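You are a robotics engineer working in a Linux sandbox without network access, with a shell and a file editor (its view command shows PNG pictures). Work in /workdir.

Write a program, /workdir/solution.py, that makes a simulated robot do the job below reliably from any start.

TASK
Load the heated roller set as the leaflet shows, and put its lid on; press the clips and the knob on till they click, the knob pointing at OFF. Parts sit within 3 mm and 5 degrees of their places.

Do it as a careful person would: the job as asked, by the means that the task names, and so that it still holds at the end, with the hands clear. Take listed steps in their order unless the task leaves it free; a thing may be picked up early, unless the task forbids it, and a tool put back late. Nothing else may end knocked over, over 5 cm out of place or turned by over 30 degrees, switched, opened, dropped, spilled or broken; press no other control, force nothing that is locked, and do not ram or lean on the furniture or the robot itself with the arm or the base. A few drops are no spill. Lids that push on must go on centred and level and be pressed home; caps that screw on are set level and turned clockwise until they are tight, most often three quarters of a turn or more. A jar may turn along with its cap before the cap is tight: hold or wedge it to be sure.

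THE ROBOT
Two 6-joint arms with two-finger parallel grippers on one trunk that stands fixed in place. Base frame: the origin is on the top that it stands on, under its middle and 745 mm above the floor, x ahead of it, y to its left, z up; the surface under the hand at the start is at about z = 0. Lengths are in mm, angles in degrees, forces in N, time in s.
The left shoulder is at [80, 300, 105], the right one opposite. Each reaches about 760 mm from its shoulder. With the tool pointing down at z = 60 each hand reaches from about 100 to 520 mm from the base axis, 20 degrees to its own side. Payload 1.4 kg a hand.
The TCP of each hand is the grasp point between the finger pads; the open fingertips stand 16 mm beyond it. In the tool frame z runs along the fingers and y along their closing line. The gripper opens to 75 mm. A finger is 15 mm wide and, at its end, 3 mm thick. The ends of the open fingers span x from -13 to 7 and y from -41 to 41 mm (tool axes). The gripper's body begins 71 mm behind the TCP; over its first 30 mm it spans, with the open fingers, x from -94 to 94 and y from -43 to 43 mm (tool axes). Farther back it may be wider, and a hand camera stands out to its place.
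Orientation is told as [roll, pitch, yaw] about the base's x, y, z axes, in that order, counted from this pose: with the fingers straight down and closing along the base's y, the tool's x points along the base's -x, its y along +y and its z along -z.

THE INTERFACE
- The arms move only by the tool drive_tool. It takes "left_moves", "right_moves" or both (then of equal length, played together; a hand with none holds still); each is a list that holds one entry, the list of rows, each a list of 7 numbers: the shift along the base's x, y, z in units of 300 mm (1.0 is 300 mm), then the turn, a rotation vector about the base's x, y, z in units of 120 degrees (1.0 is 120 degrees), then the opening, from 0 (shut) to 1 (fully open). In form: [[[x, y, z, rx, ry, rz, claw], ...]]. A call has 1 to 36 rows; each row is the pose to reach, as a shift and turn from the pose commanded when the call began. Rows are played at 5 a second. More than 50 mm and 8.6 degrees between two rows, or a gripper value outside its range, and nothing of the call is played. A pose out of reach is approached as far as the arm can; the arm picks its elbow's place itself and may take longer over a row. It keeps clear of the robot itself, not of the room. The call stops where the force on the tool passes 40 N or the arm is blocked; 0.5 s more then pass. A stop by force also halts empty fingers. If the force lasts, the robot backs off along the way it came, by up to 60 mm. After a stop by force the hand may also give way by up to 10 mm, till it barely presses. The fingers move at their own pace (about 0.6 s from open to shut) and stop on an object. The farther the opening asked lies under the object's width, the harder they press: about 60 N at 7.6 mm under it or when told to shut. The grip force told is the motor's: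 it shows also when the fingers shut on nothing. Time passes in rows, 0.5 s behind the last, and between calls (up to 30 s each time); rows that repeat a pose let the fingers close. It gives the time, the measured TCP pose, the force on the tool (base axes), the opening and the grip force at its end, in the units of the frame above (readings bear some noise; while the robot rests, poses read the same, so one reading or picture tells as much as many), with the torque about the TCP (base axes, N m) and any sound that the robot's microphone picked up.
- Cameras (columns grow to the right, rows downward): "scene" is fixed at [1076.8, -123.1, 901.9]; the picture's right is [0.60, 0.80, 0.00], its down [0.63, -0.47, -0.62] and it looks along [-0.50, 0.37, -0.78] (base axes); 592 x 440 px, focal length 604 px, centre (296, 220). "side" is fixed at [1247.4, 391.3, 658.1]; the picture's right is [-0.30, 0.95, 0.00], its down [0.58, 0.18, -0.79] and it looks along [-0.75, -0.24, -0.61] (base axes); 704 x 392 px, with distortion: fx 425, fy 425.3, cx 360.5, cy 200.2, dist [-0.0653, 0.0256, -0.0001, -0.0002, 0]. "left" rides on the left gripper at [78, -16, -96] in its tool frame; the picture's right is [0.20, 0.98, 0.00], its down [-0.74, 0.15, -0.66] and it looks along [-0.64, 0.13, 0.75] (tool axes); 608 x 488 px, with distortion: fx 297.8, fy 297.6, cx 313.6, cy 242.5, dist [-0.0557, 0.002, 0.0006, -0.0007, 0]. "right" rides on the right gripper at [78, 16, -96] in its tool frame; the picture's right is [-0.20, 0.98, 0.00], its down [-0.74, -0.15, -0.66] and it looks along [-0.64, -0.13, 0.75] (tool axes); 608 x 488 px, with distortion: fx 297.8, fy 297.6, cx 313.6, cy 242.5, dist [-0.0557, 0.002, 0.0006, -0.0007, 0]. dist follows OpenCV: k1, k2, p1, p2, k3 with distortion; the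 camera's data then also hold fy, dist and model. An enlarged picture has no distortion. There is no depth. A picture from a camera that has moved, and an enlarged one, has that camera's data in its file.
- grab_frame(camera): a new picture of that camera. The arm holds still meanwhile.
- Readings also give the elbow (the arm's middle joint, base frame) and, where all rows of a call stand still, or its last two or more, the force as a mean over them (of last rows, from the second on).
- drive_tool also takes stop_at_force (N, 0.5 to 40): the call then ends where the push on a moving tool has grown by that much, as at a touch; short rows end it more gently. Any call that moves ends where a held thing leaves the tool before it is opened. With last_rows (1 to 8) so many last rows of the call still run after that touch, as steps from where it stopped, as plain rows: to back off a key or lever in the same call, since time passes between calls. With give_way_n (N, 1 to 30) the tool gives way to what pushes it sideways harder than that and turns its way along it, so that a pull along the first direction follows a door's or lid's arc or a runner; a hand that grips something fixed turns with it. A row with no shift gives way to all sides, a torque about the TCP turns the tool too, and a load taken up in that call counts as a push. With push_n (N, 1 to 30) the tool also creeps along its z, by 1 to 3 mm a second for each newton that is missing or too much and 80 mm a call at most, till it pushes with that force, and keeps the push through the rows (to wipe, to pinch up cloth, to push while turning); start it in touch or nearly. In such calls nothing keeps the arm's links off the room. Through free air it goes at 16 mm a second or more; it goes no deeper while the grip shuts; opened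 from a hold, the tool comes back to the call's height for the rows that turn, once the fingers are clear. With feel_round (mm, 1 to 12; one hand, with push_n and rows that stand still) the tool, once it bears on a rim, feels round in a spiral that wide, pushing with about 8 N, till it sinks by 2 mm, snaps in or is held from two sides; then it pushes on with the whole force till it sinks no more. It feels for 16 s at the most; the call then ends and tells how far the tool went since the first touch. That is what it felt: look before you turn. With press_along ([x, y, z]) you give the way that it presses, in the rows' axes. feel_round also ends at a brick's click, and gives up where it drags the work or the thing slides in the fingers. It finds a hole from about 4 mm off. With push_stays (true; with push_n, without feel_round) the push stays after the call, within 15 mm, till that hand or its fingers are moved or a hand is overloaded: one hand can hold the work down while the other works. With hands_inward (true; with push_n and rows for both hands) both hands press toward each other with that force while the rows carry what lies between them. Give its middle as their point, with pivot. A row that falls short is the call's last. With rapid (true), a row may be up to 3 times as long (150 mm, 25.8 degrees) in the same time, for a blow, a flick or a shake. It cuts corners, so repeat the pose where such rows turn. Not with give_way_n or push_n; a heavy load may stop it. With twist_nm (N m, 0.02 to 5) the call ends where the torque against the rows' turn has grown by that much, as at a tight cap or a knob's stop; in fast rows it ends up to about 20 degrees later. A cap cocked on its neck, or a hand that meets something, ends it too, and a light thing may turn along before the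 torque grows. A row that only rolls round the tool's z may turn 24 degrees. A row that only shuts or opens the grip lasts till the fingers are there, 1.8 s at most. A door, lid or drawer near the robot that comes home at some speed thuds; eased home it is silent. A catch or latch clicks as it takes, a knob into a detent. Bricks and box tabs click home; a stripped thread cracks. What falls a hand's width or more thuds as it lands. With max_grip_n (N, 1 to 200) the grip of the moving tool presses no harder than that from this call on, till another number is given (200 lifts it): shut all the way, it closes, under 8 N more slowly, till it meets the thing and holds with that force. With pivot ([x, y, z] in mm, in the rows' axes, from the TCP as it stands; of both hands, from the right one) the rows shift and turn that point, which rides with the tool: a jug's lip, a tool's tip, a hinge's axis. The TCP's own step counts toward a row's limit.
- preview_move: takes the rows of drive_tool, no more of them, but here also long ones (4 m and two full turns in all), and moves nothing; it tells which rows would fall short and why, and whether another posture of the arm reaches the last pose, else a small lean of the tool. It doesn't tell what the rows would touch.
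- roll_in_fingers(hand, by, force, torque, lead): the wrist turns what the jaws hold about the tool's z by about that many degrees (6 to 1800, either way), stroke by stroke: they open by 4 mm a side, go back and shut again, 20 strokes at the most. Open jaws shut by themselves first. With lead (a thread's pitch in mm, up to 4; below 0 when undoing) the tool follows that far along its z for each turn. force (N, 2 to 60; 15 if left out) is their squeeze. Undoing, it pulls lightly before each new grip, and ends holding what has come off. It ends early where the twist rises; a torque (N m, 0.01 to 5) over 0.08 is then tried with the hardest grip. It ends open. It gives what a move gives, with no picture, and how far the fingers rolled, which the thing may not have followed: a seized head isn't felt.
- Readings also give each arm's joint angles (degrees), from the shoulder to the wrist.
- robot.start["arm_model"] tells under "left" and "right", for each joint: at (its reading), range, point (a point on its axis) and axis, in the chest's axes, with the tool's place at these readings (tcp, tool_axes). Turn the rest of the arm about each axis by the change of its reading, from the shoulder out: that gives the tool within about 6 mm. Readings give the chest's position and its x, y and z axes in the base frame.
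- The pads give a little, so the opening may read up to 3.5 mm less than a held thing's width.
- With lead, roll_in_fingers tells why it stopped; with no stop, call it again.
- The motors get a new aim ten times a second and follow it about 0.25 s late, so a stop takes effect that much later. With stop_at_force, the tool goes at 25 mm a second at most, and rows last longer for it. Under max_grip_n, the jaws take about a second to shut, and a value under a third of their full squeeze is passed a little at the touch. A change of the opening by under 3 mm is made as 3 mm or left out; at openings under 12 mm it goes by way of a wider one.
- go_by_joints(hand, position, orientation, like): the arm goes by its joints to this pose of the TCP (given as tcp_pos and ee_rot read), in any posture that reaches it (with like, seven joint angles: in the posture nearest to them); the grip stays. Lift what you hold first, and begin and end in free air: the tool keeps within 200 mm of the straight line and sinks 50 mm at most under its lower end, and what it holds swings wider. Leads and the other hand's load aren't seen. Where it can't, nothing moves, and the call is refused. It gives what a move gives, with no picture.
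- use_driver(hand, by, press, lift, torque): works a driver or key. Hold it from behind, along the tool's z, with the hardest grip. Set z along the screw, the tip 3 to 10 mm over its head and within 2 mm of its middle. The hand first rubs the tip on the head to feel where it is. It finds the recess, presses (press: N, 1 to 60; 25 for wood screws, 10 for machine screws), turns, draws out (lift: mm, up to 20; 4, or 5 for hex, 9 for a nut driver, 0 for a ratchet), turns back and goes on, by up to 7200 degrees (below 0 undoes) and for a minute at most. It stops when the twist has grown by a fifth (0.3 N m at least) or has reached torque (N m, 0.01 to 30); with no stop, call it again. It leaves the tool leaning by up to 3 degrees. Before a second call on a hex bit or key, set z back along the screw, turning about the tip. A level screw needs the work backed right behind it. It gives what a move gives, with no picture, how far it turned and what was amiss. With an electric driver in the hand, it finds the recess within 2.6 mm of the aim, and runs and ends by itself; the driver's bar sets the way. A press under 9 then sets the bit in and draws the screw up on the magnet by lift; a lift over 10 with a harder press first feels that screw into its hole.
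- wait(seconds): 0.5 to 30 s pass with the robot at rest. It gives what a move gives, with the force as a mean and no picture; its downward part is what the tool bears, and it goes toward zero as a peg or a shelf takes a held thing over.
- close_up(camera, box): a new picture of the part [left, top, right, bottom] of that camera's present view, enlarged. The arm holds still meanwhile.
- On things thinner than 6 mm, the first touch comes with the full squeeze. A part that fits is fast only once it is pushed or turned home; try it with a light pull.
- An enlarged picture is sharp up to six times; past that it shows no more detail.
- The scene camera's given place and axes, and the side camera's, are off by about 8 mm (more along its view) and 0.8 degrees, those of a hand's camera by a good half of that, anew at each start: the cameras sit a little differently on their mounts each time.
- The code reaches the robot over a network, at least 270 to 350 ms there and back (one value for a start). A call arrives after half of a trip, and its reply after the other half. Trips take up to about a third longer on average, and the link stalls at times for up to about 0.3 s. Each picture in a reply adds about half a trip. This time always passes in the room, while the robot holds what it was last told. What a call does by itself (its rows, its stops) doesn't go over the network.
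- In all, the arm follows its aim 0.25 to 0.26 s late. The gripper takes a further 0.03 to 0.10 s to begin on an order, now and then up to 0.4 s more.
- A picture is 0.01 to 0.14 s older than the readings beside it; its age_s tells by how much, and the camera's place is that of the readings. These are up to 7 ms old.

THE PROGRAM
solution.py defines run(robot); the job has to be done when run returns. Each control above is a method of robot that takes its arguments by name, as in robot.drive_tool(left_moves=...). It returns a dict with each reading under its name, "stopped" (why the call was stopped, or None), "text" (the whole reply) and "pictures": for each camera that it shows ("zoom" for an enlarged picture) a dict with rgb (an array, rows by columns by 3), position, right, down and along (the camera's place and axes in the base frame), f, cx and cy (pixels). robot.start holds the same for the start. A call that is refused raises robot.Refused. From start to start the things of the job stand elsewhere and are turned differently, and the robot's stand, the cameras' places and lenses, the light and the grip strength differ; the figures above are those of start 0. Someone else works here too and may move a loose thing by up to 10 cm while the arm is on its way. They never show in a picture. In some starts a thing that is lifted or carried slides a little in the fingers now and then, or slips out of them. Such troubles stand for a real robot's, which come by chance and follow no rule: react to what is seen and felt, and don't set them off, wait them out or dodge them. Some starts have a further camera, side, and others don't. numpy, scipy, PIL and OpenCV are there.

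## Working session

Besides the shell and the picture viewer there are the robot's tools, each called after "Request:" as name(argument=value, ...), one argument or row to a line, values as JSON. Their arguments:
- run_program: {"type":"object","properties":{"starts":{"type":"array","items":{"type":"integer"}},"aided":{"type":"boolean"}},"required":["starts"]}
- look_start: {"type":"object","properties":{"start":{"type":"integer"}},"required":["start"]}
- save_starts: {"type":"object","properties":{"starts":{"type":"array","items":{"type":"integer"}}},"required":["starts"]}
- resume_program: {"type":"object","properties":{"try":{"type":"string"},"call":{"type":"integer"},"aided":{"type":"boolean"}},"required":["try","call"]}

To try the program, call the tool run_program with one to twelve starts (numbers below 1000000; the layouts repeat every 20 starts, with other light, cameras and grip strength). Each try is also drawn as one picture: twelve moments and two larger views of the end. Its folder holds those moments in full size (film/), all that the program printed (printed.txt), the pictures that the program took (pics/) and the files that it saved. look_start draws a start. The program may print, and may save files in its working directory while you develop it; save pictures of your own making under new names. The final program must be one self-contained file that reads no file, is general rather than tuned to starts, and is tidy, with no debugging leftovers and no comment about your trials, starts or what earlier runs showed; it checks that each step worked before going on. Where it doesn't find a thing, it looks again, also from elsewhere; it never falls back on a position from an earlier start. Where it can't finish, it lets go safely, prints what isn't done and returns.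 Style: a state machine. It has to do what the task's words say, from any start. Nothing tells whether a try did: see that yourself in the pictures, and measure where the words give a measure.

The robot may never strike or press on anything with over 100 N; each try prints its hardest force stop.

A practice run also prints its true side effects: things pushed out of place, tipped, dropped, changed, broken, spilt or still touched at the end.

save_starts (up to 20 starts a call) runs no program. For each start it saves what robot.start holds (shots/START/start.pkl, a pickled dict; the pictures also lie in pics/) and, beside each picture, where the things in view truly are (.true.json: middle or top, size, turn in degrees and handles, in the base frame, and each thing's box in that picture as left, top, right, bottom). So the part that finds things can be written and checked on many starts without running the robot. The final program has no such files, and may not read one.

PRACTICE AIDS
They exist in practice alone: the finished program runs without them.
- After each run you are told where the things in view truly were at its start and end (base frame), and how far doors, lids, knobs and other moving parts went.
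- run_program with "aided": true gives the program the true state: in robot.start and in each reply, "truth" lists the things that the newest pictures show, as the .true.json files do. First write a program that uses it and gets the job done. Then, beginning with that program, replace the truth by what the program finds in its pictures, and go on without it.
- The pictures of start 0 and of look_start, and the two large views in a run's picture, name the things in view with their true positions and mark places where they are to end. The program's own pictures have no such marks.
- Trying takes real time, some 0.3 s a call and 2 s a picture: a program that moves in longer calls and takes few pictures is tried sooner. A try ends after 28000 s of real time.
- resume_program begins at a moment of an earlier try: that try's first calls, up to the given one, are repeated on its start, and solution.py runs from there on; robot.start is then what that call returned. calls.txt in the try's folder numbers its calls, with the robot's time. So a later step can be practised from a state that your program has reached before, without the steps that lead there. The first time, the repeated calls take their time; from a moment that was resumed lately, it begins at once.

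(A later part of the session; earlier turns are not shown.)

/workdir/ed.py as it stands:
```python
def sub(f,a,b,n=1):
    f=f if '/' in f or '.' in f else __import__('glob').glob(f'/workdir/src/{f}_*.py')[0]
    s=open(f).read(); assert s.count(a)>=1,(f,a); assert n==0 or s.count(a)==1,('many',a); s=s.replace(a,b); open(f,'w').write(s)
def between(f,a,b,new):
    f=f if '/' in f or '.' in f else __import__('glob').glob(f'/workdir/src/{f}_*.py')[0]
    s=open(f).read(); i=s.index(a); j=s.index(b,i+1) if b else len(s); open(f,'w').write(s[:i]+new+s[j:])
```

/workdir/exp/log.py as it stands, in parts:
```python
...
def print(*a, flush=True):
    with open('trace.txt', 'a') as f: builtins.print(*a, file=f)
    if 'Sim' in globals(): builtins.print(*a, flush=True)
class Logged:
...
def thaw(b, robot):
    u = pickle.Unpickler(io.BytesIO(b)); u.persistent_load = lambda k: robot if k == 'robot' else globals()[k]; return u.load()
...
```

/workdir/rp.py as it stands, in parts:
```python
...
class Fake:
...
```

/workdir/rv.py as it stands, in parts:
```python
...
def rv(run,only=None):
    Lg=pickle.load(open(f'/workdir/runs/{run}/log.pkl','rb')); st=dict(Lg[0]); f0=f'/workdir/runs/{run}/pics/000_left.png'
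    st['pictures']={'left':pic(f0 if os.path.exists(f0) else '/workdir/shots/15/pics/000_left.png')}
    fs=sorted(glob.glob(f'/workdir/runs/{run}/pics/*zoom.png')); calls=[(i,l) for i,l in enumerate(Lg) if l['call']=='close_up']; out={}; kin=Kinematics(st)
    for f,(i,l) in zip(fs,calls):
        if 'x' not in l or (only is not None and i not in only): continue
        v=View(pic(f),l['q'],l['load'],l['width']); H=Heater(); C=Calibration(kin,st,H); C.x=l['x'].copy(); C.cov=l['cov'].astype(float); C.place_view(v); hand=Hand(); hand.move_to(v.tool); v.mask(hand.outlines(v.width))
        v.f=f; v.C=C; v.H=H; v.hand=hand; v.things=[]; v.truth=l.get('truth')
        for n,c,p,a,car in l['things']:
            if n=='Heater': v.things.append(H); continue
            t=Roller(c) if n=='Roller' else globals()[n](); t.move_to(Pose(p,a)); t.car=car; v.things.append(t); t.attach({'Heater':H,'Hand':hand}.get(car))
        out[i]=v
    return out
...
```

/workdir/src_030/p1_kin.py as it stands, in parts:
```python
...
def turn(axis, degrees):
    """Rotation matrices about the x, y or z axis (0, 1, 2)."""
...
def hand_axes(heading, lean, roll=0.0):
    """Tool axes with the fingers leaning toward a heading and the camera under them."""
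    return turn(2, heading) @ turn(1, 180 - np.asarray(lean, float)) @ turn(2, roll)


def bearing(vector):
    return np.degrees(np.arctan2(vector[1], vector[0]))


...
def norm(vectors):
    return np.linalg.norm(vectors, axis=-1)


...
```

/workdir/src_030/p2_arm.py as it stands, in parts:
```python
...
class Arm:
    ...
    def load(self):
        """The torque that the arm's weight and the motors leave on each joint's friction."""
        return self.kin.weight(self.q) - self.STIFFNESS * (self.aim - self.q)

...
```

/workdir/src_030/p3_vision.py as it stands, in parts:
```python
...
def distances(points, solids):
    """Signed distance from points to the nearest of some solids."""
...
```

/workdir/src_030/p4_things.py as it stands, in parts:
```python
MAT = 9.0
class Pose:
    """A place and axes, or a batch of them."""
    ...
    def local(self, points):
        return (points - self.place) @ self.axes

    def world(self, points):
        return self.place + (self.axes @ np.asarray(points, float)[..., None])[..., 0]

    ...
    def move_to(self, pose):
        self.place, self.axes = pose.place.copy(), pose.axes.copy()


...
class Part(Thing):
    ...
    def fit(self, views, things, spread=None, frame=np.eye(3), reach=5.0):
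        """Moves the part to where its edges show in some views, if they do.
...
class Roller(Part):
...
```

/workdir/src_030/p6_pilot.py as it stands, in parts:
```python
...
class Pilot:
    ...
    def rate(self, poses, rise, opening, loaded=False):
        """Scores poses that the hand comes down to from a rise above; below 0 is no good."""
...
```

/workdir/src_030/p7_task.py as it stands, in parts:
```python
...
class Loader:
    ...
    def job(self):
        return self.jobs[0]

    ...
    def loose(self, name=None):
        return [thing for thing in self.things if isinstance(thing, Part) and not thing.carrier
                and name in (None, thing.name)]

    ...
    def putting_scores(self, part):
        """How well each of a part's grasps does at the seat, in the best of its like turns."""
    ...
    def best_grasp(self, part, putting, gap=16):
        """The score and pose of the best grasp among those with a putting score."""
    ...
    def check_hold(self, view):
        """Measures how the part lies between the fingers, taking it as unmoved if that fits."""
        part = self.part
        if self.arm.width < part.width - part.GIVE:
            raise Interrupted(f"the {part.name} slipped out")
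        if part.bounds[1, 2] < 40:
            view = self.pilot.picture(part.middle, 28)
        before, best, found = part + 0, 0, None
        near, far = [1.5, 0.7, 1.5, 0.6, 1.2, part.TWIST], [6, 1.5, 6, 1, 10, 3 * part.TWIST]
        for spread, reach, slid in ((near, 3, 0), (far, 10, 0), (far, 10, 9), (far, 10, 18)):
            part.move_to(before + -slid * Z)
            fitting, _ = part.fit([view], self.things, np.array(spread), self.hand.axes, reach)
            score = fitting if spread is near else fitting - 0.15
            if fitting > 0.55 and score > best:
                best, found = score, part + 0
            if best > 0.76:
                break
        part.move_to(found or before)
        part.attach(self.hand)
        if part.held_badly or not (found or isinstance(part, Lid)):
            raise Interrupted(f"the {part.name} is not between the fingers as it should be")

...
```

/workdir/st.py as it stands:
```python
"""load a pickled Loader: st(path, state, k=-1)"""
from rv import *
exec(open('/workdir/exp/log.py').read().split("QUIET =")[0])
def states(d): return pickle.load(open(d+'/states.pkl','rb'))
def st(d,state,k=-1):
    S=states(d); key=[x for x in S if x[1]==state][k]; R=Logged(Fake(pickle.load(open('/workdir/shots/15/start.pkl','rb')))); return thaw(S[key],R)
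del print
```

```bash
cd /workdir && grep -n -A42 "STOPPED" runs/030_start54/trace.txt | cut -c1-130; python3 k21.py 030_start54:63:68:large | cut -c1-260; echo; grep -n -A26 "STOPPED" runs/030_start51/trace.txt | cut -c1-130
```

```text
39:STOPPED 64 stopped in row 8 (left hand): the held thing left the tool; the commanded pose is now the measured one
40-SOUND 64 thud
41-hook: the arm was stopped: stopped in row 8 (left hand): the held thing left the tool; the commanded pose is now the measured o
42-[64 141s] recover
43-[66 144s] search
44-  look #70 due seen at [553.1 294.1 115.2] lean 42 heading -20
45-    fit lid [846.3 197.6   9. ] 0.23 0.95 moved [0. 0. 0.]
46-[70 150s] choose
47-[70 150s] approach
48-  look #72  seen at [291.5 219.6 100.9] lean 28 heading 9
49-  look #74   at [291.5 218.4  61.9] lean 28 heading -0
50-    settled 1.2
51-[74 158s] grasp
52-[76 163s] carry
53-[76 163s] hook
54-  look #78 due seen at [621.4 216.7 184.6] lean 41 heading -15
55-    fit large roller [631.8 212.9 133.4] 0.97 0.64 moved [-0.1 -0.7  0.2]
56-pinch [278.5  55.7   8.4] [ 2.3 74.3 23.1 13.1 59.2 -6.9] lack 127.2
57-hook [-38.7  77.4   0. ]
58-    settled 1.1
59-[83 186s] carry
60-[83 186s] hook
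61-  look #85 due seen at [589.1 282.9 199.5] lean 43 heading -15
62-    fit large roller [601.6 279.  148.6] 0.97 0.64 moved [ 0.5  0.  -0. ]
63-pinch [258.2 117.7   8.2] [ 2.1 71.1 33.1 -2.  82.2  1.2] lack 16.1
64-hook [-20.8 -54.3   0. ]
65-    settled 3.2
66-[91 212s] carry
67-[91 212s] hook
68-  look #93 due seen at [586.6 232.5 199.5] lean 44 heading -15
69-    fit large roller [599.2 228.3 148.7] 1.00 0.74 moved [-0.  -0.2  0.1]
70-pinch [242.4  71.6   8.5] [ 0.1 72.6 31.5 -2.5 56.9 -2.7] lack 23.2
71-hook [-1.4 62.4  0. ]
72-    settled 1.4
73-[97 234s] carry
74-[97 234s] hook
75-  look #99 due seen at [588.1 283.2 199.4] lean 44 heading -15
76-    fit large roller [601.  279.  148.6] 1.00 0.74 moved [ 0.2 -0.1 -0.1]
77-pinch [241.8 123.2   8.2] [ 1.8 66.3 41.  -3.1 82.4  1. ] lack 0.9
78-[99 239s] carry
79-[99 239s] set_down
80-    settled 1.8
81-  look #106 due seen at [354.5 267.5 161. ] lean 8 heading -4
030_start54
63 hook drive tcp [-204.8  149.9   84.6] lean 27 head 10 w 31.8 F [1.0, -0.2, -1.1] bel [-205.4  150.1   63.3] tilt [ 0.6 -0.6] | true (array([-205.6,  149.4,   63. ]), 1) 
64 recove drive tcp [  25.6   90.1  197.4] lean 40 head -13 w 0.0 F [-2.3, 0.9, -1.4] bel [  29.5   89.   176.5] tilt [-11.3   3.2] | true (array([-27. , 113.5,  40. ]), 0) thud
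65 recove drive tcp [  25.6   90.1  197.9] lean 40 head -13 w 6.0 F [-0.5, 0.0, 0.3] bel [  29.5   89.   177. ] tilt [-11.4   3.2] | true (array([-27. , 113.5,  40. ]), 0) 
66 search drive tcp [  26.1   90.1  198.1] lean 40 head -13 w 6.0 F [3.8, 0.3, 2.0] bel [  30.1   88.9  177.3] tilt [-11.6   3.3] | true (array([-27. , 113.5,  40. ]), 0) 
67 search drive tcp [  26.1   90.1  197.7] lean 40 head -13 w 6.0 F [-2.2, 0.3, -1.6] bel [  30.1   88.9  176.8] tilt [-11.5   3.3] | true (array([-27. , 113.5,  40. ]), 0) 
68 search go_by tcp [  26.1   90.1  197.7] lean 40 head -13 w 6.0 F [0.0, 0.4, 0.2] bel [  30.1   88.9  176.8] tilt [-11.5   3.3] | true (array([-27. , 113.5,  40. ]), 0) 

488:STOPPED 521 stopped in row 7 (left hand): the held thing left the tool; the commanded pose is now the measured one
489-align: the arm was stopped: stopped in row 7 (left hand): the held thing left the tool; the commanded pose is now the measured
490-[521 1046s] recover
491-[523 1050s] search
492-  look #524   at [248.7  88.4 192.9] lean 51 heading -106
493-  look #528   at [221.3 151.2 221. ] lean 19 heading -34
494-[528 1059s] choose
495-[528 1059s] approach
496-  look #530   at [239.3  89.9 143.6] lean 52 heading -99
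497-    fit lid [238.6  88.7   9. ] 0.44 1.47 moved [0. 0. 0.]
498-  look #532   at [240.4  88.8 104.1] lean 51 heading -100
499-    fit lid [238.6  85.7   9. ] 0.50 1.38 moved [0. 0. 0.]
500-    settled 0.9
501-[534 1076s] grasp
502-[536 1079s] carry
503-[536 1079s] align
504-  look #539  seen at [600.6 130.2 227. ] lean 53 heading -7
505-    fit lid [602.3 130.2 133.1] 0.74 1.13 moved [0.2 0.5 0.7]
506-    fit lid [602.9 130.2 133.1] 0.69 1.13 moved [0.8 0.4 0.7]
507-    fit lid [602.9 130.3 133.1] 0.75 1.13 moved [0.7 0.5 9.7]
508-    fit lid [602.2 129.8 114.4] 0.32 1.23 moved [0. 0. 0.]
509-    settled 1.0
510-  look #543 due seen at [599.4 130.8 189.9] lean 51 heading -7
511-    fit lid [599.2 130.6  95.9] 0.71 1.13 moved [ 0.2 -0.  -0. ]
512-    fit lid [599.4 130.6  95.9] 0.69 1.13 moved [ 0.3 -0.  -0. ]
513-    fit lid [599.3 130.6  95.9] 0.66 1.13 moved [ 0.3 -0.   9. ]
514-    fit lid [599.1 130.6  77.9] 0.33 1.20 moved [0. 0. 0.]
```

```bash
cd /workdir && python3 k21.py 030_start61:294:320:small | cut -c1-230; sed -n 304,330p runs/030_start61/trace.txt | cut -c1-130; cat k24.py; python3 k24.py 030_start61:300
```

```text
030_start61
294 grasp drive tcp [-336.7  139.5   60.8] lean 22 head 60 w 37.0 F [-0.3, 1.5, -2.4] | true (array([-336.,  142.,   40.]), 0) 
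295 grasp drive tcp [-336.2  140.2   61.5] lean 22 head 60 w 20.0 F [-0.5, 0.0, -0.7] | true (array([-336.,  142.,   40.]), 0) 
296 carry drive tcp [-336.8  140.8   86.4] lean 22 head 60 w 20.0 F [0.3, -0.4, -0.6] bel [-337.1  140.2   65.5] tilt [ 0.1  0.1] | true (array([-336.,  143.,   66.]), 0) 
297 carry drive tcp [-54.   53.8 172.6] lean 22 head -11 w 20.0 F [-4.5, 0.4, -3.3] bel [-54.6  54.1 151.7] tilt [ 0.  -0.2] | true (array([-54.,  53., 152.]), 0) 
298 align close  | true (array([-54.,  53., 152.]), 0) 
299 align drive tcp [-36.5  50.6 156.5] lean 23 head -12 w 20.0 F [-4.9, 1.2, -3.8] bel [-37.3  50.6 135.8] tilt [-0.5 -0.1] | true (array([-36.,  51., 136.]), 0) 
300 align close  | true (array([-36.,  51., 136.]), 0) 
301 align drive tcp [-42.6  52.2 156. ] lean 21 head -12 w 20.0 F [2.1, -0.7, 0.7] bel [-43.9  52.4 135.4] tilt [ 0.8 -0.5] | true (array([-42.,  52., 135.]), 1) 
302 align drive tcp [-46.   52.5 155.4] lean 20 head -13 w 20.0 F [5.8, -2.0, 3.8] bel [-47.6  52.5 134.8] tilt [ 1.7 -0.2] | true (array([-46.,  53., 134.]), 2) 
303 align drive tcp [-44.5  52.9 155. ] lean 20 head -13 w 20.0 F [-2.7, 1.4, -2.1] bel [-46.   52.9 134.5] tilt [ 1.6 -0.1] | true (array([-45.,  53., 134.]), 2) 
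304 align drive tcp [-44.3  53.4 155. ] lean 20 head -13 w 20.0 F [-3.2, 1.2, -2.5] bel [-45.9  53.4 134.5] tilt [ 1.7 -0. ] | true (array([-45.,  53., 134.]), 2) 
305 insert drive tcp [-44.1  52.9 154.7] lean 20 head -13 w 20.0 F [-6.1, 1.9, -4.3] bel [-45.7  52.7 128.5] tilt [-10.    1.7] | true (array([-45.,  54., 134.]), 2) 
306 insert drive tcp [-43.7  52.9 148.1] lean 20 head -13 w 20.0 F [-3.3, 0.9, -2.3] bel [-45.7  52.6 121.9] tilt [-9.1  1.6] | true (array([-44.,  53., 127.]), 3) 
307 insert drive tcp [-10.6  46.6 137.8] lean 20 head -14 w 20.0 F [-8.0, 2.0, -3.0] bel [-12.5  46.1 111.6] tilt [-9.5  2.1] | true (array([-11.,  46., 117.]), 3) 
308 align drive tcp [-12.6  46.1 152.2] lean 22 head -14 w 20.0 F [6.1, -1.1, 2.3] bel [-13.7  45.5 126. ] tilt [-11.2   2.6] | true (array([-12.,  46., 132.]), 2) 
309 align drive tcp [-16.2  46.5 134. ] lean 19 head -15 w 20.0 F [-1.9, 0.2, -2.6] bel [-18.8  46.2 107.8] tilt [-8.   1.9] | true (array([-17.,  46., 113.]), 4) 
310 align close  | true (array([-16.,  46., 114.]), 4) 
311 align drive tcp [-17.8  48.  169. ] lean 23 head -13 w 20.0 F [-8.3, 1.3, -3.2] bel [-18.3  47.3 142.7] tilt [-12.4   2.6] | true (array([-17.,  48., 149.]), 1) 
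312 align drive tcp [-23.5  48.5 161.8] lean 21 head -14 w 20.0 F [5.6, -1.0, 2.7] bel [-24.9  48.  135.6] tilt [-10.4   2.1] | true (array([-23.,  49., 141.]), 2) 
313 align drive tcp [-21.8  48.7 160.1] lean 21 head -13 w 20.0 F [-1.3, 0.4, -0.6] bel [-23.2  48.3 133.9] tilt [-10.4   1.9] | true (array([-22.,  50., 139.]), 2) 
314 align drive tcp [-19.7  47.9 166.1] lean 22 head -13 w 20.0 F [-8.3, 2.0, -4.8] bel [-20.6  47.3 139.8] tilt [-11.6   2.3] | true (array([-19.,  49., 146.]), 1) 
315 align drive tcp [-23.6  49.3 156.4] lean 20 head -13 w 20.0 F [5.2, -1.4, 2.4] bel [-25.4  49.  130.2] tilt [-9.6  1.7] | true (array([-24.,  50., 135.]), 3) 
316 align drive tcp [-20.9  48.4 168.3] lean 22 head -13 w 20.0 F [3.2, -0.1, 2.7] bel [-21.8  47.9 142. ] tilt [-11.7   2.2] | true (array([-20.,  49., 148.]), 1) 
317 recove drive tcp [-23.8  49.  160.7] lean 21 head -13 w 20.0 F [1.1, -0.4, 0.1] bel [-25.1  48.6 134.4] tilt [-10.4   2. ] | true (array([-24.,  50., 140.]), 2) 
318 set_do drive tcp [-25.2  49.3 188.9] lean 25 head -13 w 20.0 F [-7.9, 3.3, -5.2] bel [-24.5  48.4 162.5] tilt [-14.7   3. ] | true (array([-24.,  50., 168.]), 3) 
319 set_do drive tcp [-210.7  144.6   84.6] lean 10 head -5 w 20.0 F [1.4, 0.6, -0.8] bel [-216.8  144.1   59. ] tilt [ 0.3  0. ] | true (array([ 13.,  52.,  82.]), 0) 
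320 set_do drive tcp [-210.5  144.4   75.8] lean 8 head -6 w 20.0 F [0.4, 0.9, -1.3] bel [-217.5  143.9   50.4] tilt [ 2.  -0.1] | true (array([ 13.,  52.,  82.]), 0) 
[317 656s] recover
[318 659s] carry
[318 659s] set_down
    settled 1.8
  look #325  seen at [311.7 266.6 163.2] lean 7 heading -3
[325 677s] choose
[325 677s] approach
  look #327 due seen at [333.7 280.8 100.8] lean 24 heading -4
    fit knob [426.5 282.    9. ] 0.50 0.72 moved [0. 0. 0.]
    fit knob [423.5 282.    9. ] 0.50 0.72 moved [0. 0. 0.]
  look #329   at [333.6 280.5  64.8] lean 25 heading -8
    settled 0.6
[331 688s] grasp
[333 692s] carry
  look #335 due seen at [492.6 189.6 172.6] lean 23 heading -11
    fit small roller [492.3 190.  119.4] 1.00 0.62 moved [ 0.   0.3 -0.2]
[335 696s] align
  look #337 due seen at [512.4 189.8 156.6] lean 23 heading -12
    fit small roller [511.8 189.8 101.5] 1.00 0.54 moved [-0.1 -0.3 -1.9]
    settled 0.7
[341 707s] insert
    settled 1.6
inserted release [-0.7  0.9 14.4]
[343 711s] release
[345 714s] verify
  look #346 due seen at [511.3 189.  157.8] lean 22 heading -12
    fit small roller [509.6 188.6  53. ] 0.96 0.62 moved [-2.4  0.3  1.8]
from st import *
ims=[]
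for a in sys.argv[1:]:
    run,k=a.split(':'); k=int(k); v=rv(run,[k])[k]; part=[t for t in v.things if t.carrier is v.hand][0]
    c=v.pixels(part.middle); x0=int(np.clip(c[0]-100,0,408)); y0=int(np.clip(c[1]-120,0,268))
    im=passes(v,part,3,1.2); m=cv2.resize(v.free,None,fx=3,fy=3,interpolation=cv2.INTER_NEAREST); cs,_=cv2.findContours(m.astype(np.uint8),cv2.RETR_LIST,cv2.CHAIN_APPROX_SIMPLE); cv2.drawContours(im,cs,-1,(0,160,0),1)
    ims.append(im[3*y0:3*(y0+220),3*x0:3*(x0+200)])
mont('v/a.png',ims,3)
```

View /workdir/v/a.png

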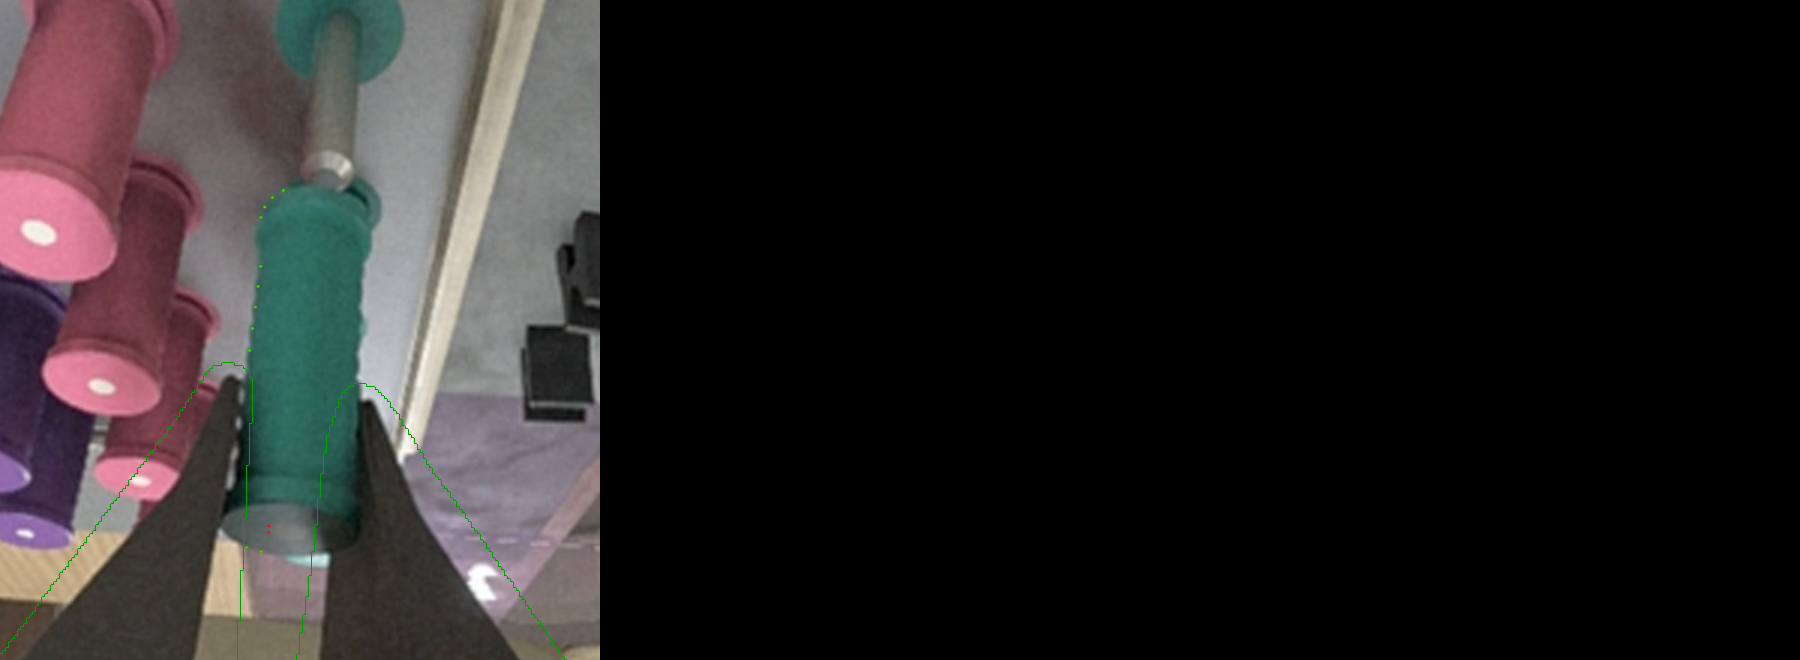

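```bash
cd /workdir && cat k22.py k23.py; grep -n "def passes" -A14 *.py | cut -c1-220
```

```text
from st import *
import multiprocessing as mp
np.set_printoptions(precision=1,suppress=True,linewidth=200,sign=' ')
def one(run):
    L=pickle.load(open(f'runs/{run}/log.pkl','rb')); S=states('runs/'+run); out=[]
    ks=[i for i,l in enumerate(L) if 'things' in l and any(t[0]=='Roller' and t[4]=='Hand' for t in l['things'])]
    for i,v in rv(run,ks).items():
        part=[t for t in v.things if t.carrier is v.hand][0]
        Hs=[t for l in L[:i+1] for t in l.get('truth',[]) if t['name']=='roller heater'][-1]; Ht=Pose([*Hs['centre'][:2],0],turn(2,wrap(Hs['yaw']-180)))
        T=sorted([(norm(Ht.local(np.array(t['centre']))-v.H.local(part.middle)),Ht.local(np.array(t['centre'])),t['tilt']) for t in v.truth if t['name']==part.name],key=lambda x:x[0])
        if not T or T[0][0]>35: continue
        true=v.H.world(T[0][1]); before=part+0; R=[]
        near, far = [1.5, 0.7, 1.5, 0.6, 1.2, part.TWIST], [6, 1.5, 6, 1, 10, 3 * part.TWIST]
        e0=part.middle-true
        for spread, reach, slid in ((near, 3, 0), (far, 10, 0), (far, 10, 9), (far, 10, 18)):
            part.move_to(before + -slid * Z)
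            f,s=part.fit([v], v.things, np.array(spread), v.hand.axes, reach); R.append((f,s,part.middle-true,part.middle-before.world(31*Z),np.degrees(np.arccos(min(1,part.axes[:,2]@before.axes[:,2])))))
        out.append((run,i,part.name,np.degrees(np.arccos(-v.hand.axes[2,2])),e0,T[0][2],R))
    return out
if __name__=='__main__':
    runs=sorted(os.path.basename(d) for d in glob.glob('runs/029_*')+glob.glob('runs/026_*'))
    with mp.Pool(2) as p: D=sum(p.map(one,runs),[])
    pickle.dump(D,open('/tmp/hold.pkl','wb')); print(len(D))
import pickle,numpy as np
np.set_printoptions(precision=1,suppress=True,linewidth=200,sign=' ')
D=pickle.load(open('/tmp/hold.pkl','rb')); n=np.linalg.norm
f=np.array([[r[0] for r in d[6]] for d in D]); print(np.percentile(f[:,0],[1,5,10,25,50]))
for d in D:
    R=d[6]
    if R[0][0]<=0.85: print(d[0][:3],d[0][9:],d[1],d[2][:1],'l%.0f'%d[3],'e0',d[4],'|',' | '.join('%.2f e%4.1f m%4.1f t%.0f'%(r[0],n(r[2]),n(r[3]),r[4]) for r in R))
rv.py:28:def passes(v,part,z=1,gain=1.3,crop=None):
rv.py-29-    im=wire(v,[],z,gain); e=part.world_edges(v); e=e[part.stands_out(e,v,v.things)]
rv.py-30-    if len(e):
rv.py-31-        paint(v,e[:,:3],z,(0,0,255),im); s=Sighting(v,part,e,2.5); m,g,w=s.misses(part.middle); ok=abs(m)<.7+.4*norm(g[:,:3]); P=part.world(s.points)
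rv.py-32-        for sel,c in ((ok,(0,255,0)),(~ok,(0,255,255))): paint(v,P[sel],z,c,im)
rv.py-33-    return im if crop is None else im[int(crop[1]*z):int(crop[3]*z),int(crop[0]*z):int(crop[2]*z)]
rv.py-34-if __name__=='__main__':
rv.py-35-    ims=[]
rv.py-36-    for a in sys.argv[3:]:
rv.py-37-        run,ks=a.split(':'); ks=[int(k) for k in ks.split(',')]; V=rv(run,ks); ims+=[show(V[k],crop=(0,0,608,int(sys.argv[2]))) for k in ks]
rv.py-38-    mont('/workdir/v/a.png',ims,int(sys.argv[1]))
```

```bash
cd /workdir && sed -i "s/t=Roller(c) if n=='Roller' else globals()\[n\]()/t=globals()[n](c) if 'Roller' in n else globals()[n]()/" rv.py; G=0.35 timeout 280 python3 k22.py; G=0.7 timeout 280 python3 k22.py; python3 k23.py 0.35 0.7
```

```text
968
968
G 0.35 [ 0.5   0.84  0.93  0.97  1.  ] in sight [ 0.31  0.36  0.42  0.51] err [  0.9    1.84  18.92]
026 40 82 l l40 e0 5.4 s0.43 | 0.57 e 4.8 m 1.1 t3 | 0.96 e 1.1 m 6.5 t1 | 0.94 e 2.5 m 7.9 t1 | 0.42 e20.6 m18.0 t0
026 42 88 l l46 e0 19.8 s0.47 | 0.42 e19.8 m 0.0 t0 | 0.48 e19.8 m 0.0 t0 | 0.50 e11.4 m 9.0 t0 | 1.00 e 0.6 m20.0 t8
026 42 91 l l48 e0 19.8 s0.57 | 0.61 e18.9 m 2.5 t0 | 0.65 e20.3 m 3.4 t4 | 0.59 e 3.7 m16.2 t5 | 0.89 e 1.4 m20.0 t6
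026 42 93 l l44 e0 19.0 s0.42 | 0.41 e19.0 m 0.0 t0 | 0.35 e19.0 m 0.0 t0 | 0.59 e 4.8 m14.2 t12 | 0.50 e 3.9 m18.0 t0
026 42 96 l l49 e0 18.5 s0.60 | 0.58 e18.9 m 0.9 t0 | 0.62 e16.1 m 2.7 t8 | 0.89 e 1.5 m18.9 t6 | 0.89 e 1.5 m18.6 t8
026 42 98 l l44 e0 19.1 s0.42 | 0.41 e19.1 m 0.0 t0 | 0.35 e19.1 m 0.0 t0 | 0.79 e 8.3 m20.6 t6 | 0.59 e 3.7 m16.0 t16
026 42 101 l l49 e0 19.7 s0.62 | 0.56 e19.7 m 0.4 t0 | 0.62 e17.2 m 2.7 t7 | 0.89 e 1.8 m18.6 t8 | 0.89 e 1.2 m19.1 t7
026 42 103 l l44 e0 19.5 s0.42 | 0.35 e19.5 m 0.0 t0 | 0.36 e19.5 m 0.0 t0 | 0.79 e 8.0 m20.2 t6 | 0.59 e 4.1 m15.8 t17
026 42 106 l l49 e0 19.1 s0.62 | 0.56 e19.0 m 0.5 t0 | 0.62 e16.1 m 3.0 t8 | 0.63 e 5.0 m14.3 t13 | 0.88 e 1.5 m18.9 t8
026 42 108 l l44 e0 18.9 s0.40 | 0.44 e18.9 m 0.0 t0 | 0.39 e18.9 m 0.0 t0 | 0.76 e 8.7 m19.6 t6 | 0.78 e 0.7 m18.9 t9
026 42 111 l l49 e0 18.8 s0.60 | 0.58 e19.0 m 0.3 t0 | 0.62 e16.5 m 2.4 t10 | 0.89 e 1.3 m18.3 t7 | 0.88 e 0.9 m18.8 t9
026 42 113 l l44 e0 19.1 s0.40 | 0.50 e19.1 m 0.0 t0 | 0.39 e19.1 m 0.0 t0 | 0.50 e10.6 m 9.0 t0 | 0.59 e 4.3 m15.1 t17
026 42 116 l l49 e0 18.7 s0.60 | 0.58 e19.0 m 0.2 t0 | 0.59 e16.4 m 2.5 t9 | 0.88 e 0.8 m18.4 t8 | 0.88 e 0.5 m18.9 t9
026 42 118 l l44 e0 19.0 s0.40 | 0.44 e19.0 m 0.0 t0 | 0.44 e19.0 m 0.0 t0 | 0.50 e10.5 m 9.0 t0 | 0.73 e 9.8 m20.8 t10
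026 42 121 l l48 e0 19.3 s0.62 | 0.60 e18.5 m 1.0 t0 | 0.59 e16.6 m 2.8 t9 | 0.63 e 5.0 m14.4 t17 | 0.91 e 1.5 m18.9 t10
026 42 123 l l45 e0 18.6 s0.42 | 0.41 e18.6 m 0.0 t0 | 0.50 e18.6 m 0.0 t0 | 0.68 e 8.4 m18.4 t7 | 0.82 e 1.5 m18.9 t15
026 42 126 l l48 e0 17.9 s0.62 | 0.60 e17.7 m 0.8 t0 | 0.61 e15.2 m 2.7 t8 | 0.63 e 4.6 m13.4 t18 | 0.91 e 1.1 m17.9 t10
026 42 128 l l45 e0 18.1 s0.42 | 0.41 e18.1 m 0.0 t0 | 0.47 e18.1 m 0.0 t0 | 0.73 e 9.5 m19.8 t12 | 0.86 e 0.7 m18.4 t15
026 42 131 l l49 e0 17.7 s0.62 | 0.56 e17.2 m 1.1 t0 | 0.63 e14.8 m 3.0 t9 | 0.82 e 4.5 m16.8 t5 | 0.83 e 4.4 m17.0 t4
026 42 133 l l45 e0 16.9 s0.38 | 0.47 e16.9 m 0.0 t0 | 0.50 e16.9 m 0.0 t0 | 0.57 e 5.1 m12.1 t11 | 0.91 e 1.5 m17.8 t17
026 42 136 l l49 e0 17.0 s0.62 | 0.64 e15.3 m 1.9 t1 | 0.65 e14.2 m 3.0 t7 | 0.91 e 1.0 m16.9 t11 | 0.88 e 0.4 m17.2 t13
026 42 138 l l46 e0 15.5 s0.45 | 0.50 e15.5 m 0.0 t0 | 0.50 e15.5 m 0.0 t0 | 0.86 e 1.3 m15.9 t17 | 0.91 e 1.5 m16.0 t18
026 46 278 s l34 e0 5.3 s0.33 | 0.78 e 5.7 m 1.0 t2 | 1.00 e 5.9 m 1.7 t8 | 1.00 e 5.7 m 1.6 t8 | 0.36 e21.7 m18.0 t0
026 48 100 l l40 e0 6.8 s0.55 | 0.76 e 3.6 m 3.5 t4 | 1.00 e 1.2 m 5.8 t4 | 1.00 e 2.7 m 9.2 t3 | 0.35 e23.1 m18.0 t0
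026 49 234 s l40 e0 4.9 s0.38 | 0.65 e 3.1 m 1.9 t2 | 0.85 e 2.5 m 2.5 t5 | 1.00 e 2.5 m 2.7 t5 | 0.29 e20.7 m18.0 t0
026 51 144 l l40 e0 4.3 s0.45 | 0.67 e 5.3 m 1.2 t4 | 0.79 e 3.4 m 1.1 t4 | 1.00 e 3.8 m 0.8 t4 | 0.34 e21.0 m18.0 t0
026 51 253 m l39 e0 5.4 s0.40 | 0.76 e 5.3 m 1.7 t3 | 0.93 e 6.4 m 1.8 t1 | 0.86 e 6.3 m 1.3 t5 | 0.30 e22.1 m18.0 t0
029 42 100 l l40 e0 4.9 s0.49 | 0.77 e 5.1 m 0.8 t2 | 1.00 e 4.6 m 1.1 t6 | 0.95 e 5.1 m 1.0 t6 | 0.35 e21.1 m18.0 t0
029 47 222 m l39 e0 5.8 s0.38 | 0.75 e 4.6 m 1.2 t2 | 1.00 e 5.2 m 0.6 t1 | 1.00 e 5.4 m 0.9 t5 | 0.39 e21.9 m18.0 t0
029 51 119 l l39 e0 3.9 s0.45 | 0.75 e 5.2 m 1.6 t1 | 0.83 e 9.8 m 6.1 t4 | 0.94 e 2.9 m 1.3 t1 | 0.48 e20.8 m18.0 t0
029 51 121 l l38 e0 5.4 s0.43 | 0.74 e 5.8 m 0.5 t2 | 1.00 e 9.4 m 4.1 t5 | 1.00 e 9.4 m 4.0 t5 | 0.26 e21.2 m18.0 t0
029 57 101 l l40 e0 3.3 s0.47 | 0.60 e 5.6 m 2.4 t3 | 0.92 e 0.8 m 2.5 t2 | 0.94 e 1.4 m 1.9 t2 | 0.37 e20.3 m18.0 t0
030 61 300 s l23 e0 1.7 s0.30 | 0.73 e 1.2 m 0.7 t0 | 0.93 e 5.5 m 5.6 t12 | 0.93 e 7.5 m 8.4 t9 | 1.00 e13.5 m14.3 t16
030 63 115 l l40 e0 1.3 s0.45 | 0.71 e 2.9 m 2.6 t3 | 1.00 e 1.0 m 0.8 t0 | 0.89 e 6.5 m 6.0 t1 | 0.44 e19.1 m18.0 t0
G 0.7 [ 0.5   0.84  0.93  0.97  1.  ] in sight [ 0.28  0.35  0.42  0.48] err [  0.91   1.87  18.92]
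026 40 82 l l40 e0 5.4 s0.43 | 0.57 e 4.8 m 1.1 t3 | 0.96 e 1.1 m 6.5 t1 | 0.94 e 2.5 m 7.9 t1 | 0.46 e20.6 m18.0 t0
026 42 88 l l46 e0 19.8 s0.47 | 0.42 e19.8 m 0.0 t0 | 0.48 e19.8 m 0.0 t0 | 0.50 e11.4 m 9.0 t0 | 1.00 e 0.6 m20.0 t8
026 42 91 l l48 e0 19.8 s0.57 | 0.61 e18.9 m 2.5 t0 | 0.65 e20.3 m 3.4 t4 | 0.59 e 3.7 m16.2 t5 | 0.89 e 1.4 m20.0 t6
026 42 93 l l44 e0 19.0 s0.42 | 0.41 e19.0 m 0.0 t0 | 0.35 e19.0 m 0.0 t0 | 0.59 e 4.8 m14.2 t12 | 0.50 e 3.9 m18.0 t0
026 42 96 l l49 e0 18.5 s0.60 | 0.58 e18.9 m 0.9 t0 | 0.62 e16.1 m 2.7 t8 | 0.89 e 1.5 m18.9 t6 | 0.89 e 1.5 m18.6 t8
026 42 98 l l44 e0 19.1 s0.42 | 0.41 e19.1 m 0.0 t0 | 0.35 e19.1 m 0.0 t0 | 0.79 e 8.3 m20.6 t6 | 0.59 e 3.7 m16.0 t16
026 42 101 l l49 e0 19.7 s0.62 | 0.56 e19.7 m 0.4 t0 | 0.62 e17.2 m 2.7 t7 | 0.89 e 1.8 m18.6 t8 | 0.89 e 1.2 m19.1 t7
026 42 103 l l44 e0 19.5 s0.42 | 0.35 e19.5 m 0.0 t0 | 0.36 e19.5 m 0.0 t0 | 0.79 e 8.0 m20.2 t6 | 0.59 e 4.1 m15.8 t17
026 42 106 l l49 e0 19.1 s0.62 | 0.56 e19.0 m 0.5 t0 | 0.62 e16.1 m 3.0 t8 | 0.63 e 5.0 m14.3 t13 | 0.88 e 1.5 m18.9 t8
026 42 108 l l44 e0 18.9 s0.40 | 0.44 e18.9 m 0.0 t0 | 0.39 e18.9 m 0.0 t0 | 0.76 e 8.7 m19.6 t6 | 0.78 e 0.7 m18.9 t9
026 42 111 l l49 e0 18.8 s0.60 | 0.58 e19.0 m 0.3 t0 | 0.62 e16.5 m 2.4 t10 | 0.89 e 1.3 m18.3 t7 | 0.88 e 0.9 m18.8 t9
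026 42 113 l l44 e0 19.1 s0.40 | 0.50 e19.1 m 0.0 t0 | 0.39 e19.1 m 0.0 t0 | 0.50 e10.6 m 9.0 t0 | 0.59 e 4.3 m15.1 t17
026 42 116 l l49 e0 18.7 s0.60 | 0.58 e19.0 m 0.2 t0 | 0.59 e16.4 m 2.5 t9 | 0.88 e 0.8 m18.4 t8 | 0.88 e 0.5 m18.9 t9
026 42 118 l l44 e0 19.0 s0.40 | 0.44 e19.0 m 0.0 t0 | 0.44 e19.0 m 0.0 t0 | 0.50 e10.5 m 9.0 t0 | 0.73 e 9.8 m20.8 t10
026 42 121 l l48 e0 19.3 s0.62 | 0.60 e18.5 m 1.0 t0 | 0.59 e16.6 m 2.8 t9 | 0.63 e 5.0 m14.4 t17 | 0.91 e 1.5 m18.9 t10
026 42 123 l l45 e0 18.6 s0.42 | 0.41 e18.6 m 0.0 t0 | 0.50 e18.6 m 0.0 t0 | 0.68 e 8.4 m18.4 t7 | 0.82 e 1.5 m18.9 t15
026 42 126 l l48 e0 17.9 s0.62 | 0.60 e17.7 m 0.8 t0 | 0.61 e15.2 m 2.7 t8 | 0.63 e 4.6 m13.4 t18 | 0.91 e 1.1 m17.9 t10
026 42 128 l l45 e0 18.1 s0.42 | 0.41 e18.1 m 0.0 t0 | 0.47 e18.1 m 0.0 t0 | 0.73 e 9.5 m19.8 t12 | 0.86 e 0.7 m18.4 t15
026 42 131 l l49 e0 17.7 s0.62 | 0.56 e17.2 m 1.1 t0 | 0.63 e14.8 m 3.0 t9 | 0.82 e 4.5 m16.8 t5 | 0.83 e 4.4 m17.0 t4
026 42 133 l l45 e0 16.9 s0.38 | 0.47 e16.9 m 0.0 t0 | 0.50 e16.9 m 0.0 t0 | 0.57 e 5.1 m12.1 t11 | 0.91 e 1.5 m17.8 t17
026 42 136 l l49 e0 17.0 s0.62 | 0.64 e15.3 m 1.9 t1 | 0.65 e14.2 m 3.0 t7 | 0.91 e 1.0 m16.9 t11 | 0.88 e 0.4 m17.2 t13
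026 42 138 l l46 e0 15.5 s0.45 | 0.50 e15.5 m 0.0 t0 | 0.50 e15.5 m 0.0 t0 | 0.86 e 1.3 m15.9 t17 | 0.91 e 1.5 m16.0 t18
026 46 278 s l34 e0 5.3 s0.33 | 0.78 e 5.7 m 1.0 t2 | 1.00 e 5.9 m 1.7 t8 | 1.00 e 5.7 m 1.6 t8 | 0.63 e15.0 m10.3 t9
026 48 100 l l40 e0 6.8 s0.55 | 0.76 e 3.6 m 3.5 t4 | 1.00 e 1.2 m 5.8 t4 | 1.00 e 2.7 m 9.2 t3 | 0.35 e23.1 m18.0 t0
026 49 234 s l40 e0 4.9 s0.38 | 0.65 e 3.1 m 1.9 t2 | 0.85 e 2.5 m 2.5 t5 | 1.00 e 2.5 m 2.7 t5 | 0.29 e20.7 m18.0 t0
026 51 144 l l40 e0 4.3 s0.45 | 0.67 e 5.3 m 1.2 t4 | 0.79 e 3.4 m 1.1 t4 | 1.00 e 3.8 m 0.8 t4 | 0.34 e21.0 m18.0 t0
026 51 253 m l39 e0 5.4 s0.40 | 0.76 e 5.3 m 1.7 t3 | 0.93 e 6.4 m 1.8 t1 | 0.86 e 6.3 m 1.3 t5 | 0.30 e22.1 m18.0 t0
029 42 100 l l40 e0 4.9 s0.49 | 0.77 e 5.1 m 0.8 t2 | 1.00 e 4.6 m 1.1 t6 | 0.95 e 5.1 m 1.0 t6 | 0.40 e21.1 m18.0 t0
029 47 222 m l39 e0 5.8 s0.38 | 0.75 e 4.6 m 1.2 t2 | 1.00 e 5.2 m 0.6 t1 | 1.00 e 5.4 m 0.9 t5 | 0.39 e21.9 m18.0 t0
029 51 119 l l39 e0 3.9 s0.45 | 0.75 e 5.2 m 1.6 t1 | 0.83 e 9.8 m 6.1 t4 | 0.94 e 2.9 m 1.3 t1 | 0.48 e20.8 m18.0 t0
029 51 121 l l38 e0 5.4 s0.43 | 0.74 e 5.8 m 0.5 t2 | 1.00 e 9.4 m 4.1 t5 | 1.00 e 9.4 m 4.0 t5 | 0.26 e21.2 m18.0 t0
029 57 101 l l40 e0 3.3 s0.47 | 0.60 e 5.6 m 2.4 t3 | 0.92 e 0.8 m 2.5 t2 | 0.94 e 1.4 m 1.9 t2 | 0.37 e20.3 m18.0 t0
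030 63 115 l l40 e0 1.3 s0.45 | 0.71 e 2.9 m 2.6 t3 | 1.00 e 1.0 m 0.8 t0 | 0.89 e 6.5 m 6.0 t1 | 0.44 e19.1 m18.0 t0
```

```bash
cd /workdir && python3 - <<'E'
from ed import *
sub('p7','''            fitting, _ = part.fit([view], self.things, np.array(spread), self.hand.axes, reach)
            score = fitting if spread is near else fitting - 0.15
''','''            fitting, seen = part.fit([view], self.things, np.array(spread), self.hand.axes, reach)
            score = fitting if spread is near else fitting - 0.12 / np.clip(seen, 0.25, 0.8)
''')
sub('p7','''        """Measures how the part lies between the fingers, taking it as unmoved if that fits."""
''','''        """Measures how the part lies between the fingers, taking it as unmoved if that fits.

        The less of it is seen, the better any other pose has to fit.
        """
''')
E
cat > k29.py <<'E'
"""Monte Carlo of fallen rollers: can they be taken?"""
from st import *
import multiprocessing as mp
np.set_printoptions(precision=0,suppress=True,linewidth=220)
def scene(seed):
    rng=np.random.default_rng(seed); d=['runs/030_start60','runs/030_start66','runs/030_start78','runs/030_start63'][seed%4]
    S=states(d); R=Logged(Fake(pickle.load(open('/workdir/shots/15/start.pkl','rb'))))
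    size=int(rng.random()>.6); keys=[k for k in S if k[1]=='choose']; L0=thaw(S[keys[0]],R); src=[t.place for t in L0.loose(Roller(size).name)][rng.integers(4)]
    for k in keys:
        L=thaw(S[k],R)
        if L.job.name==Roller(size).name and len(L.loose(L.job.name))==1: break
    L.things.remove(L.loose(L.job.name)[0]); r=Roller(size); way=L.heater.world([60,0,MAT])-src; way/=norm(way)
    while True:
        c=src+way*rng.uniform(0,110)+rng.normal(size=3)*[25,25,0]; r.move_to(Pose(c,turn(2,rng.uniform(0,360)))@r.on_its_side)
        if L.heater.distances(c+15*Z)<0: continue
        for i in range(200):
            P=r.world(r.skin); hit=[(t.distances(P),t) for t in L.things]; dd,t=min(hit,key=lambda x:x[0].min())
            if dd.min()>0.3: break
            p=P[dd.argmin()]; g=np.array([t.distances(p+.5*a)-t.distances(p-.5*a) for a in (X,Y)]+[0]); g/=norm(g)+1e-9; m=r.middle; tw=np.cross(p-m,g)[2]/20
            r.move_to(Pose(m+.5*g,turn(2,tw))@Pose(-m)@r)
        else: continue
        break
    L.things.append(r); return L,r
def one(seed):
    L,r=scene(seed); direct=L.putting_scores(r); ones=np.ones_like(direct)
    def how():
        for gap,(n,p) in product((16,8),(('direct',direct),('any',ones))):
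            if L.best_grasp(r,p,gap)[0]: return n+str(gap)
    h=how(); out=h
    if not h:
        near=sorted([t for t in L.loose() if t is not r],key=lambda t:norm(t.middle-r.middle))
        for i,t in enumerate(near[:4]):
            L.things.remove(t)
            if how(): out='blockers%d'%(i+1); break
        else: out='NONE'
    return seed,r.name[:1],L.heater.local(r.middle),bearing(r.axes[:,2]),out
if __name__=='__main__':
    with mp.Pool(2) as p: D=p.map(one,range(120))
    import collections; print(collections.Counter(d[-1] for d in D))
    for d in D:
        if d[-1] in('NONE','blockers3','blockers4'): print(d[0],d[1],d[2],'%.0f'%d[3],d[4])
E
OMP_NUM_THREADS=1 OPENBLAS_NUM_THREADS=1 timeout 570 python3 k29.py
```

```text
Counter({'NONE': 34, 'blockers1': 29, 'any16': 22, 'direct16': 17, 'blockers2': 8, 'any8': 5, 'direct8': 2, 'blockers3': 2, 'blockers4': 1})
1 l [-289.   92.   26.] -62 blockers4
2 l [-178.    6.   26.] 78 NONE
5 m [-181.   49.   22.] 84 NONE
8 l [-181. -107.   26.] 158 NONE
9 m [-190.  -17.   22.] -50 NONE
18 l [-187.  -84.   26.] -1 NONE
19 l [-191.  -35.   26.] -79 NONE
33 l [-229.  -50.   25.] -71 NONE
35 l [-184.   55.   26.] 63 NONE
36 l [-117.  115.   26.] -177 NONE
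42 m [-169.   55.   23.] -89 NONE
48 l [-118.  115.   26.] -172 NONE
49 l [-267.   66.   26.] -81 NONE
51 m [-212.  -62.   23.] -70 NONE
53 l [-323.  -21.   26.] -65 blockers3
59 l [-325.  -16.   26.] 2 blockers3
66 m [-356.   39.   22.] 158 NONE
71 l [-197.  -61.   26.] 136 NONE
75 l [-131.  115.   26.] -7 NONE
78 l [-185.  -32.   26.] 120 NONE
84 m [-182.  -15.   23.] 121 NONE
86 m [-184.  -26.   22.] 99 NONE
87 l [-149.  111.   26.] -172 NONE
88 l [-187.   47.   26.] 62 NONE
89 l [-179.  -31.   25.] 104 NONE
90 l [-195. -114.   26.] 132 NONE
91 l [-185.  -61.   26.] 96 NONE
94 l [-130.  113.   26.] -173 NONE
97 m [-176.  -25.   22.] 73 NONE
100 m [-169.  -17.   23.] -89 NONE
101 m [-183.  108.   23.] -41 NONE
105 m [-261.  -62.   22.] -42 NONE
107 m [-180.  -88.   23.] 144 NONE
109 l [-174.  -16.   25.] 92 NONE
112 l [-182.   31.   26.] -65 NONE
113 l [-311.   98.   26.] 170 NONE
115 m [-179.  -16.   23.] 68 NONE
```

```bash
cd /workdir && cat > k30.py <<'E'
from k29 import *
def fam(r,kind):
    h=bearing(r.axes[:,2]); out=[]
    if kind=='across':
        for z,flip,lean in product((9,31,53),(0,180),range(-40,61,10)):
            out.append((r.world(z*Z)+(20.5-r.radius)*Z,hand_axes(h+flip,lean)))
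    else:
        for flip,lean in product((90,-90),range(-40,61,10)):
            A=hand_axes(h+flip,lean); out.append((r.middle-max(0,20.5-r.radius)*A[:,2],A))
    return Pose([o[0] for o in out],[o[1] for o in out])
def one(seed):
    L,r=scene(seed); direct=L.putting_scores(r); ones=np.ones_like(direct)
    def how():
        return dict(old=bool(L.best_grasp(r,ones,16)[0] or L.best_grasp(r,ones,8)[0]),
          across=max(L.pilot.rate(fam(r,'across'),38,r.width+g).max() for g in (16,8))>0, ends=L.pilot.rate(fam(r,'ends'),38,72).max()>0)
    a=how(); near=sorted([t for t in L.loose() if t is not r],key=lambda t:norm(t.middle-r.middle)); res=[a]
    for t in near[:3]: L.things.remove(t); res.append(how())
    return seed,r.name[:1],L.heater.local(r.middle),bearing(r.axes[:,2]),res
if __name__=='__main__':
    with mp.Pool(2) as p: D=p.map(one,range(120))
    for ks in (['old'],['old','across'],['old','ends'],['old','across','ends']):
        print(ks,[sum(any(d[4][n][k] for k in ks) for d in D) for n in range(4)])
    for d in D:
        if not any(d[4][0].values()): print(d[0],d[1],d[2],'%.0f'%d[3],[''.join(k[0] for k in x if x[k]) for x in d[4]])
E
OMP_NUM_THREADS=1 OPENBLAS_NUM_THREADS=1 timeout 570 python3 k30.py
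```

```text
['old'] [46, 75, 83, 85]
['old', 'across'] [80, 103, 105, 106]
['old', 'ends'] [84, 102, 108, 109]
['old', 'across', 'ends'] [103, 115, 118, 118]
2 l [-178.    6.   26.] 78 ['', '', 'e', 'e']
5 m [-181.   49.   22.] 84 ['', 'e', 'e', 'e']
8 l [-181. -107.   26.] 158 ['', '', '', '']
10 m [-241.   51.   22.] -110 ['', 'oa', 'oae', 'oae']
11 l [-219.   48.   26.] 16 ['', '', 'oa', 'oae']
18 l [-187.  -84.   26.] -1 ['', 'a', 'a', 'a']
24 l [-216.   52.   26.] -38 ['', 'a', 'oae', 'oae']
54 l [-233.   64.   26.] -98 ['', 'oa', 'oae', 'oae']
59 l [-325.  -16.   26.] 2 ['', 'a', 'a', 'oae']
60 l [-233.  108.   26.] -8 ['', 'oa', 'oae', 'oae']
65 l [-232.   46.   26.] 107 ['', 'oa', 'oae', 'oae']
85 l [-245.   60.   26.] 83 ['', 'oa', 'oae', 'oae']
89 l [-179.  -31.   25.] 104 ['', '', 'e', 'e']
102 l [-280.  -15.   25.] -32 ['', 'a', 'oae', 'oae']
109 l [-174.  -16.   25.] 92 ['', '', '', '']
112 l [-182.   31.   26.] -65 ['', 'a', 'a', 'a']
113 l [-311.   98.   26.] 170 ['', 'e', 'e', 'ae']
```

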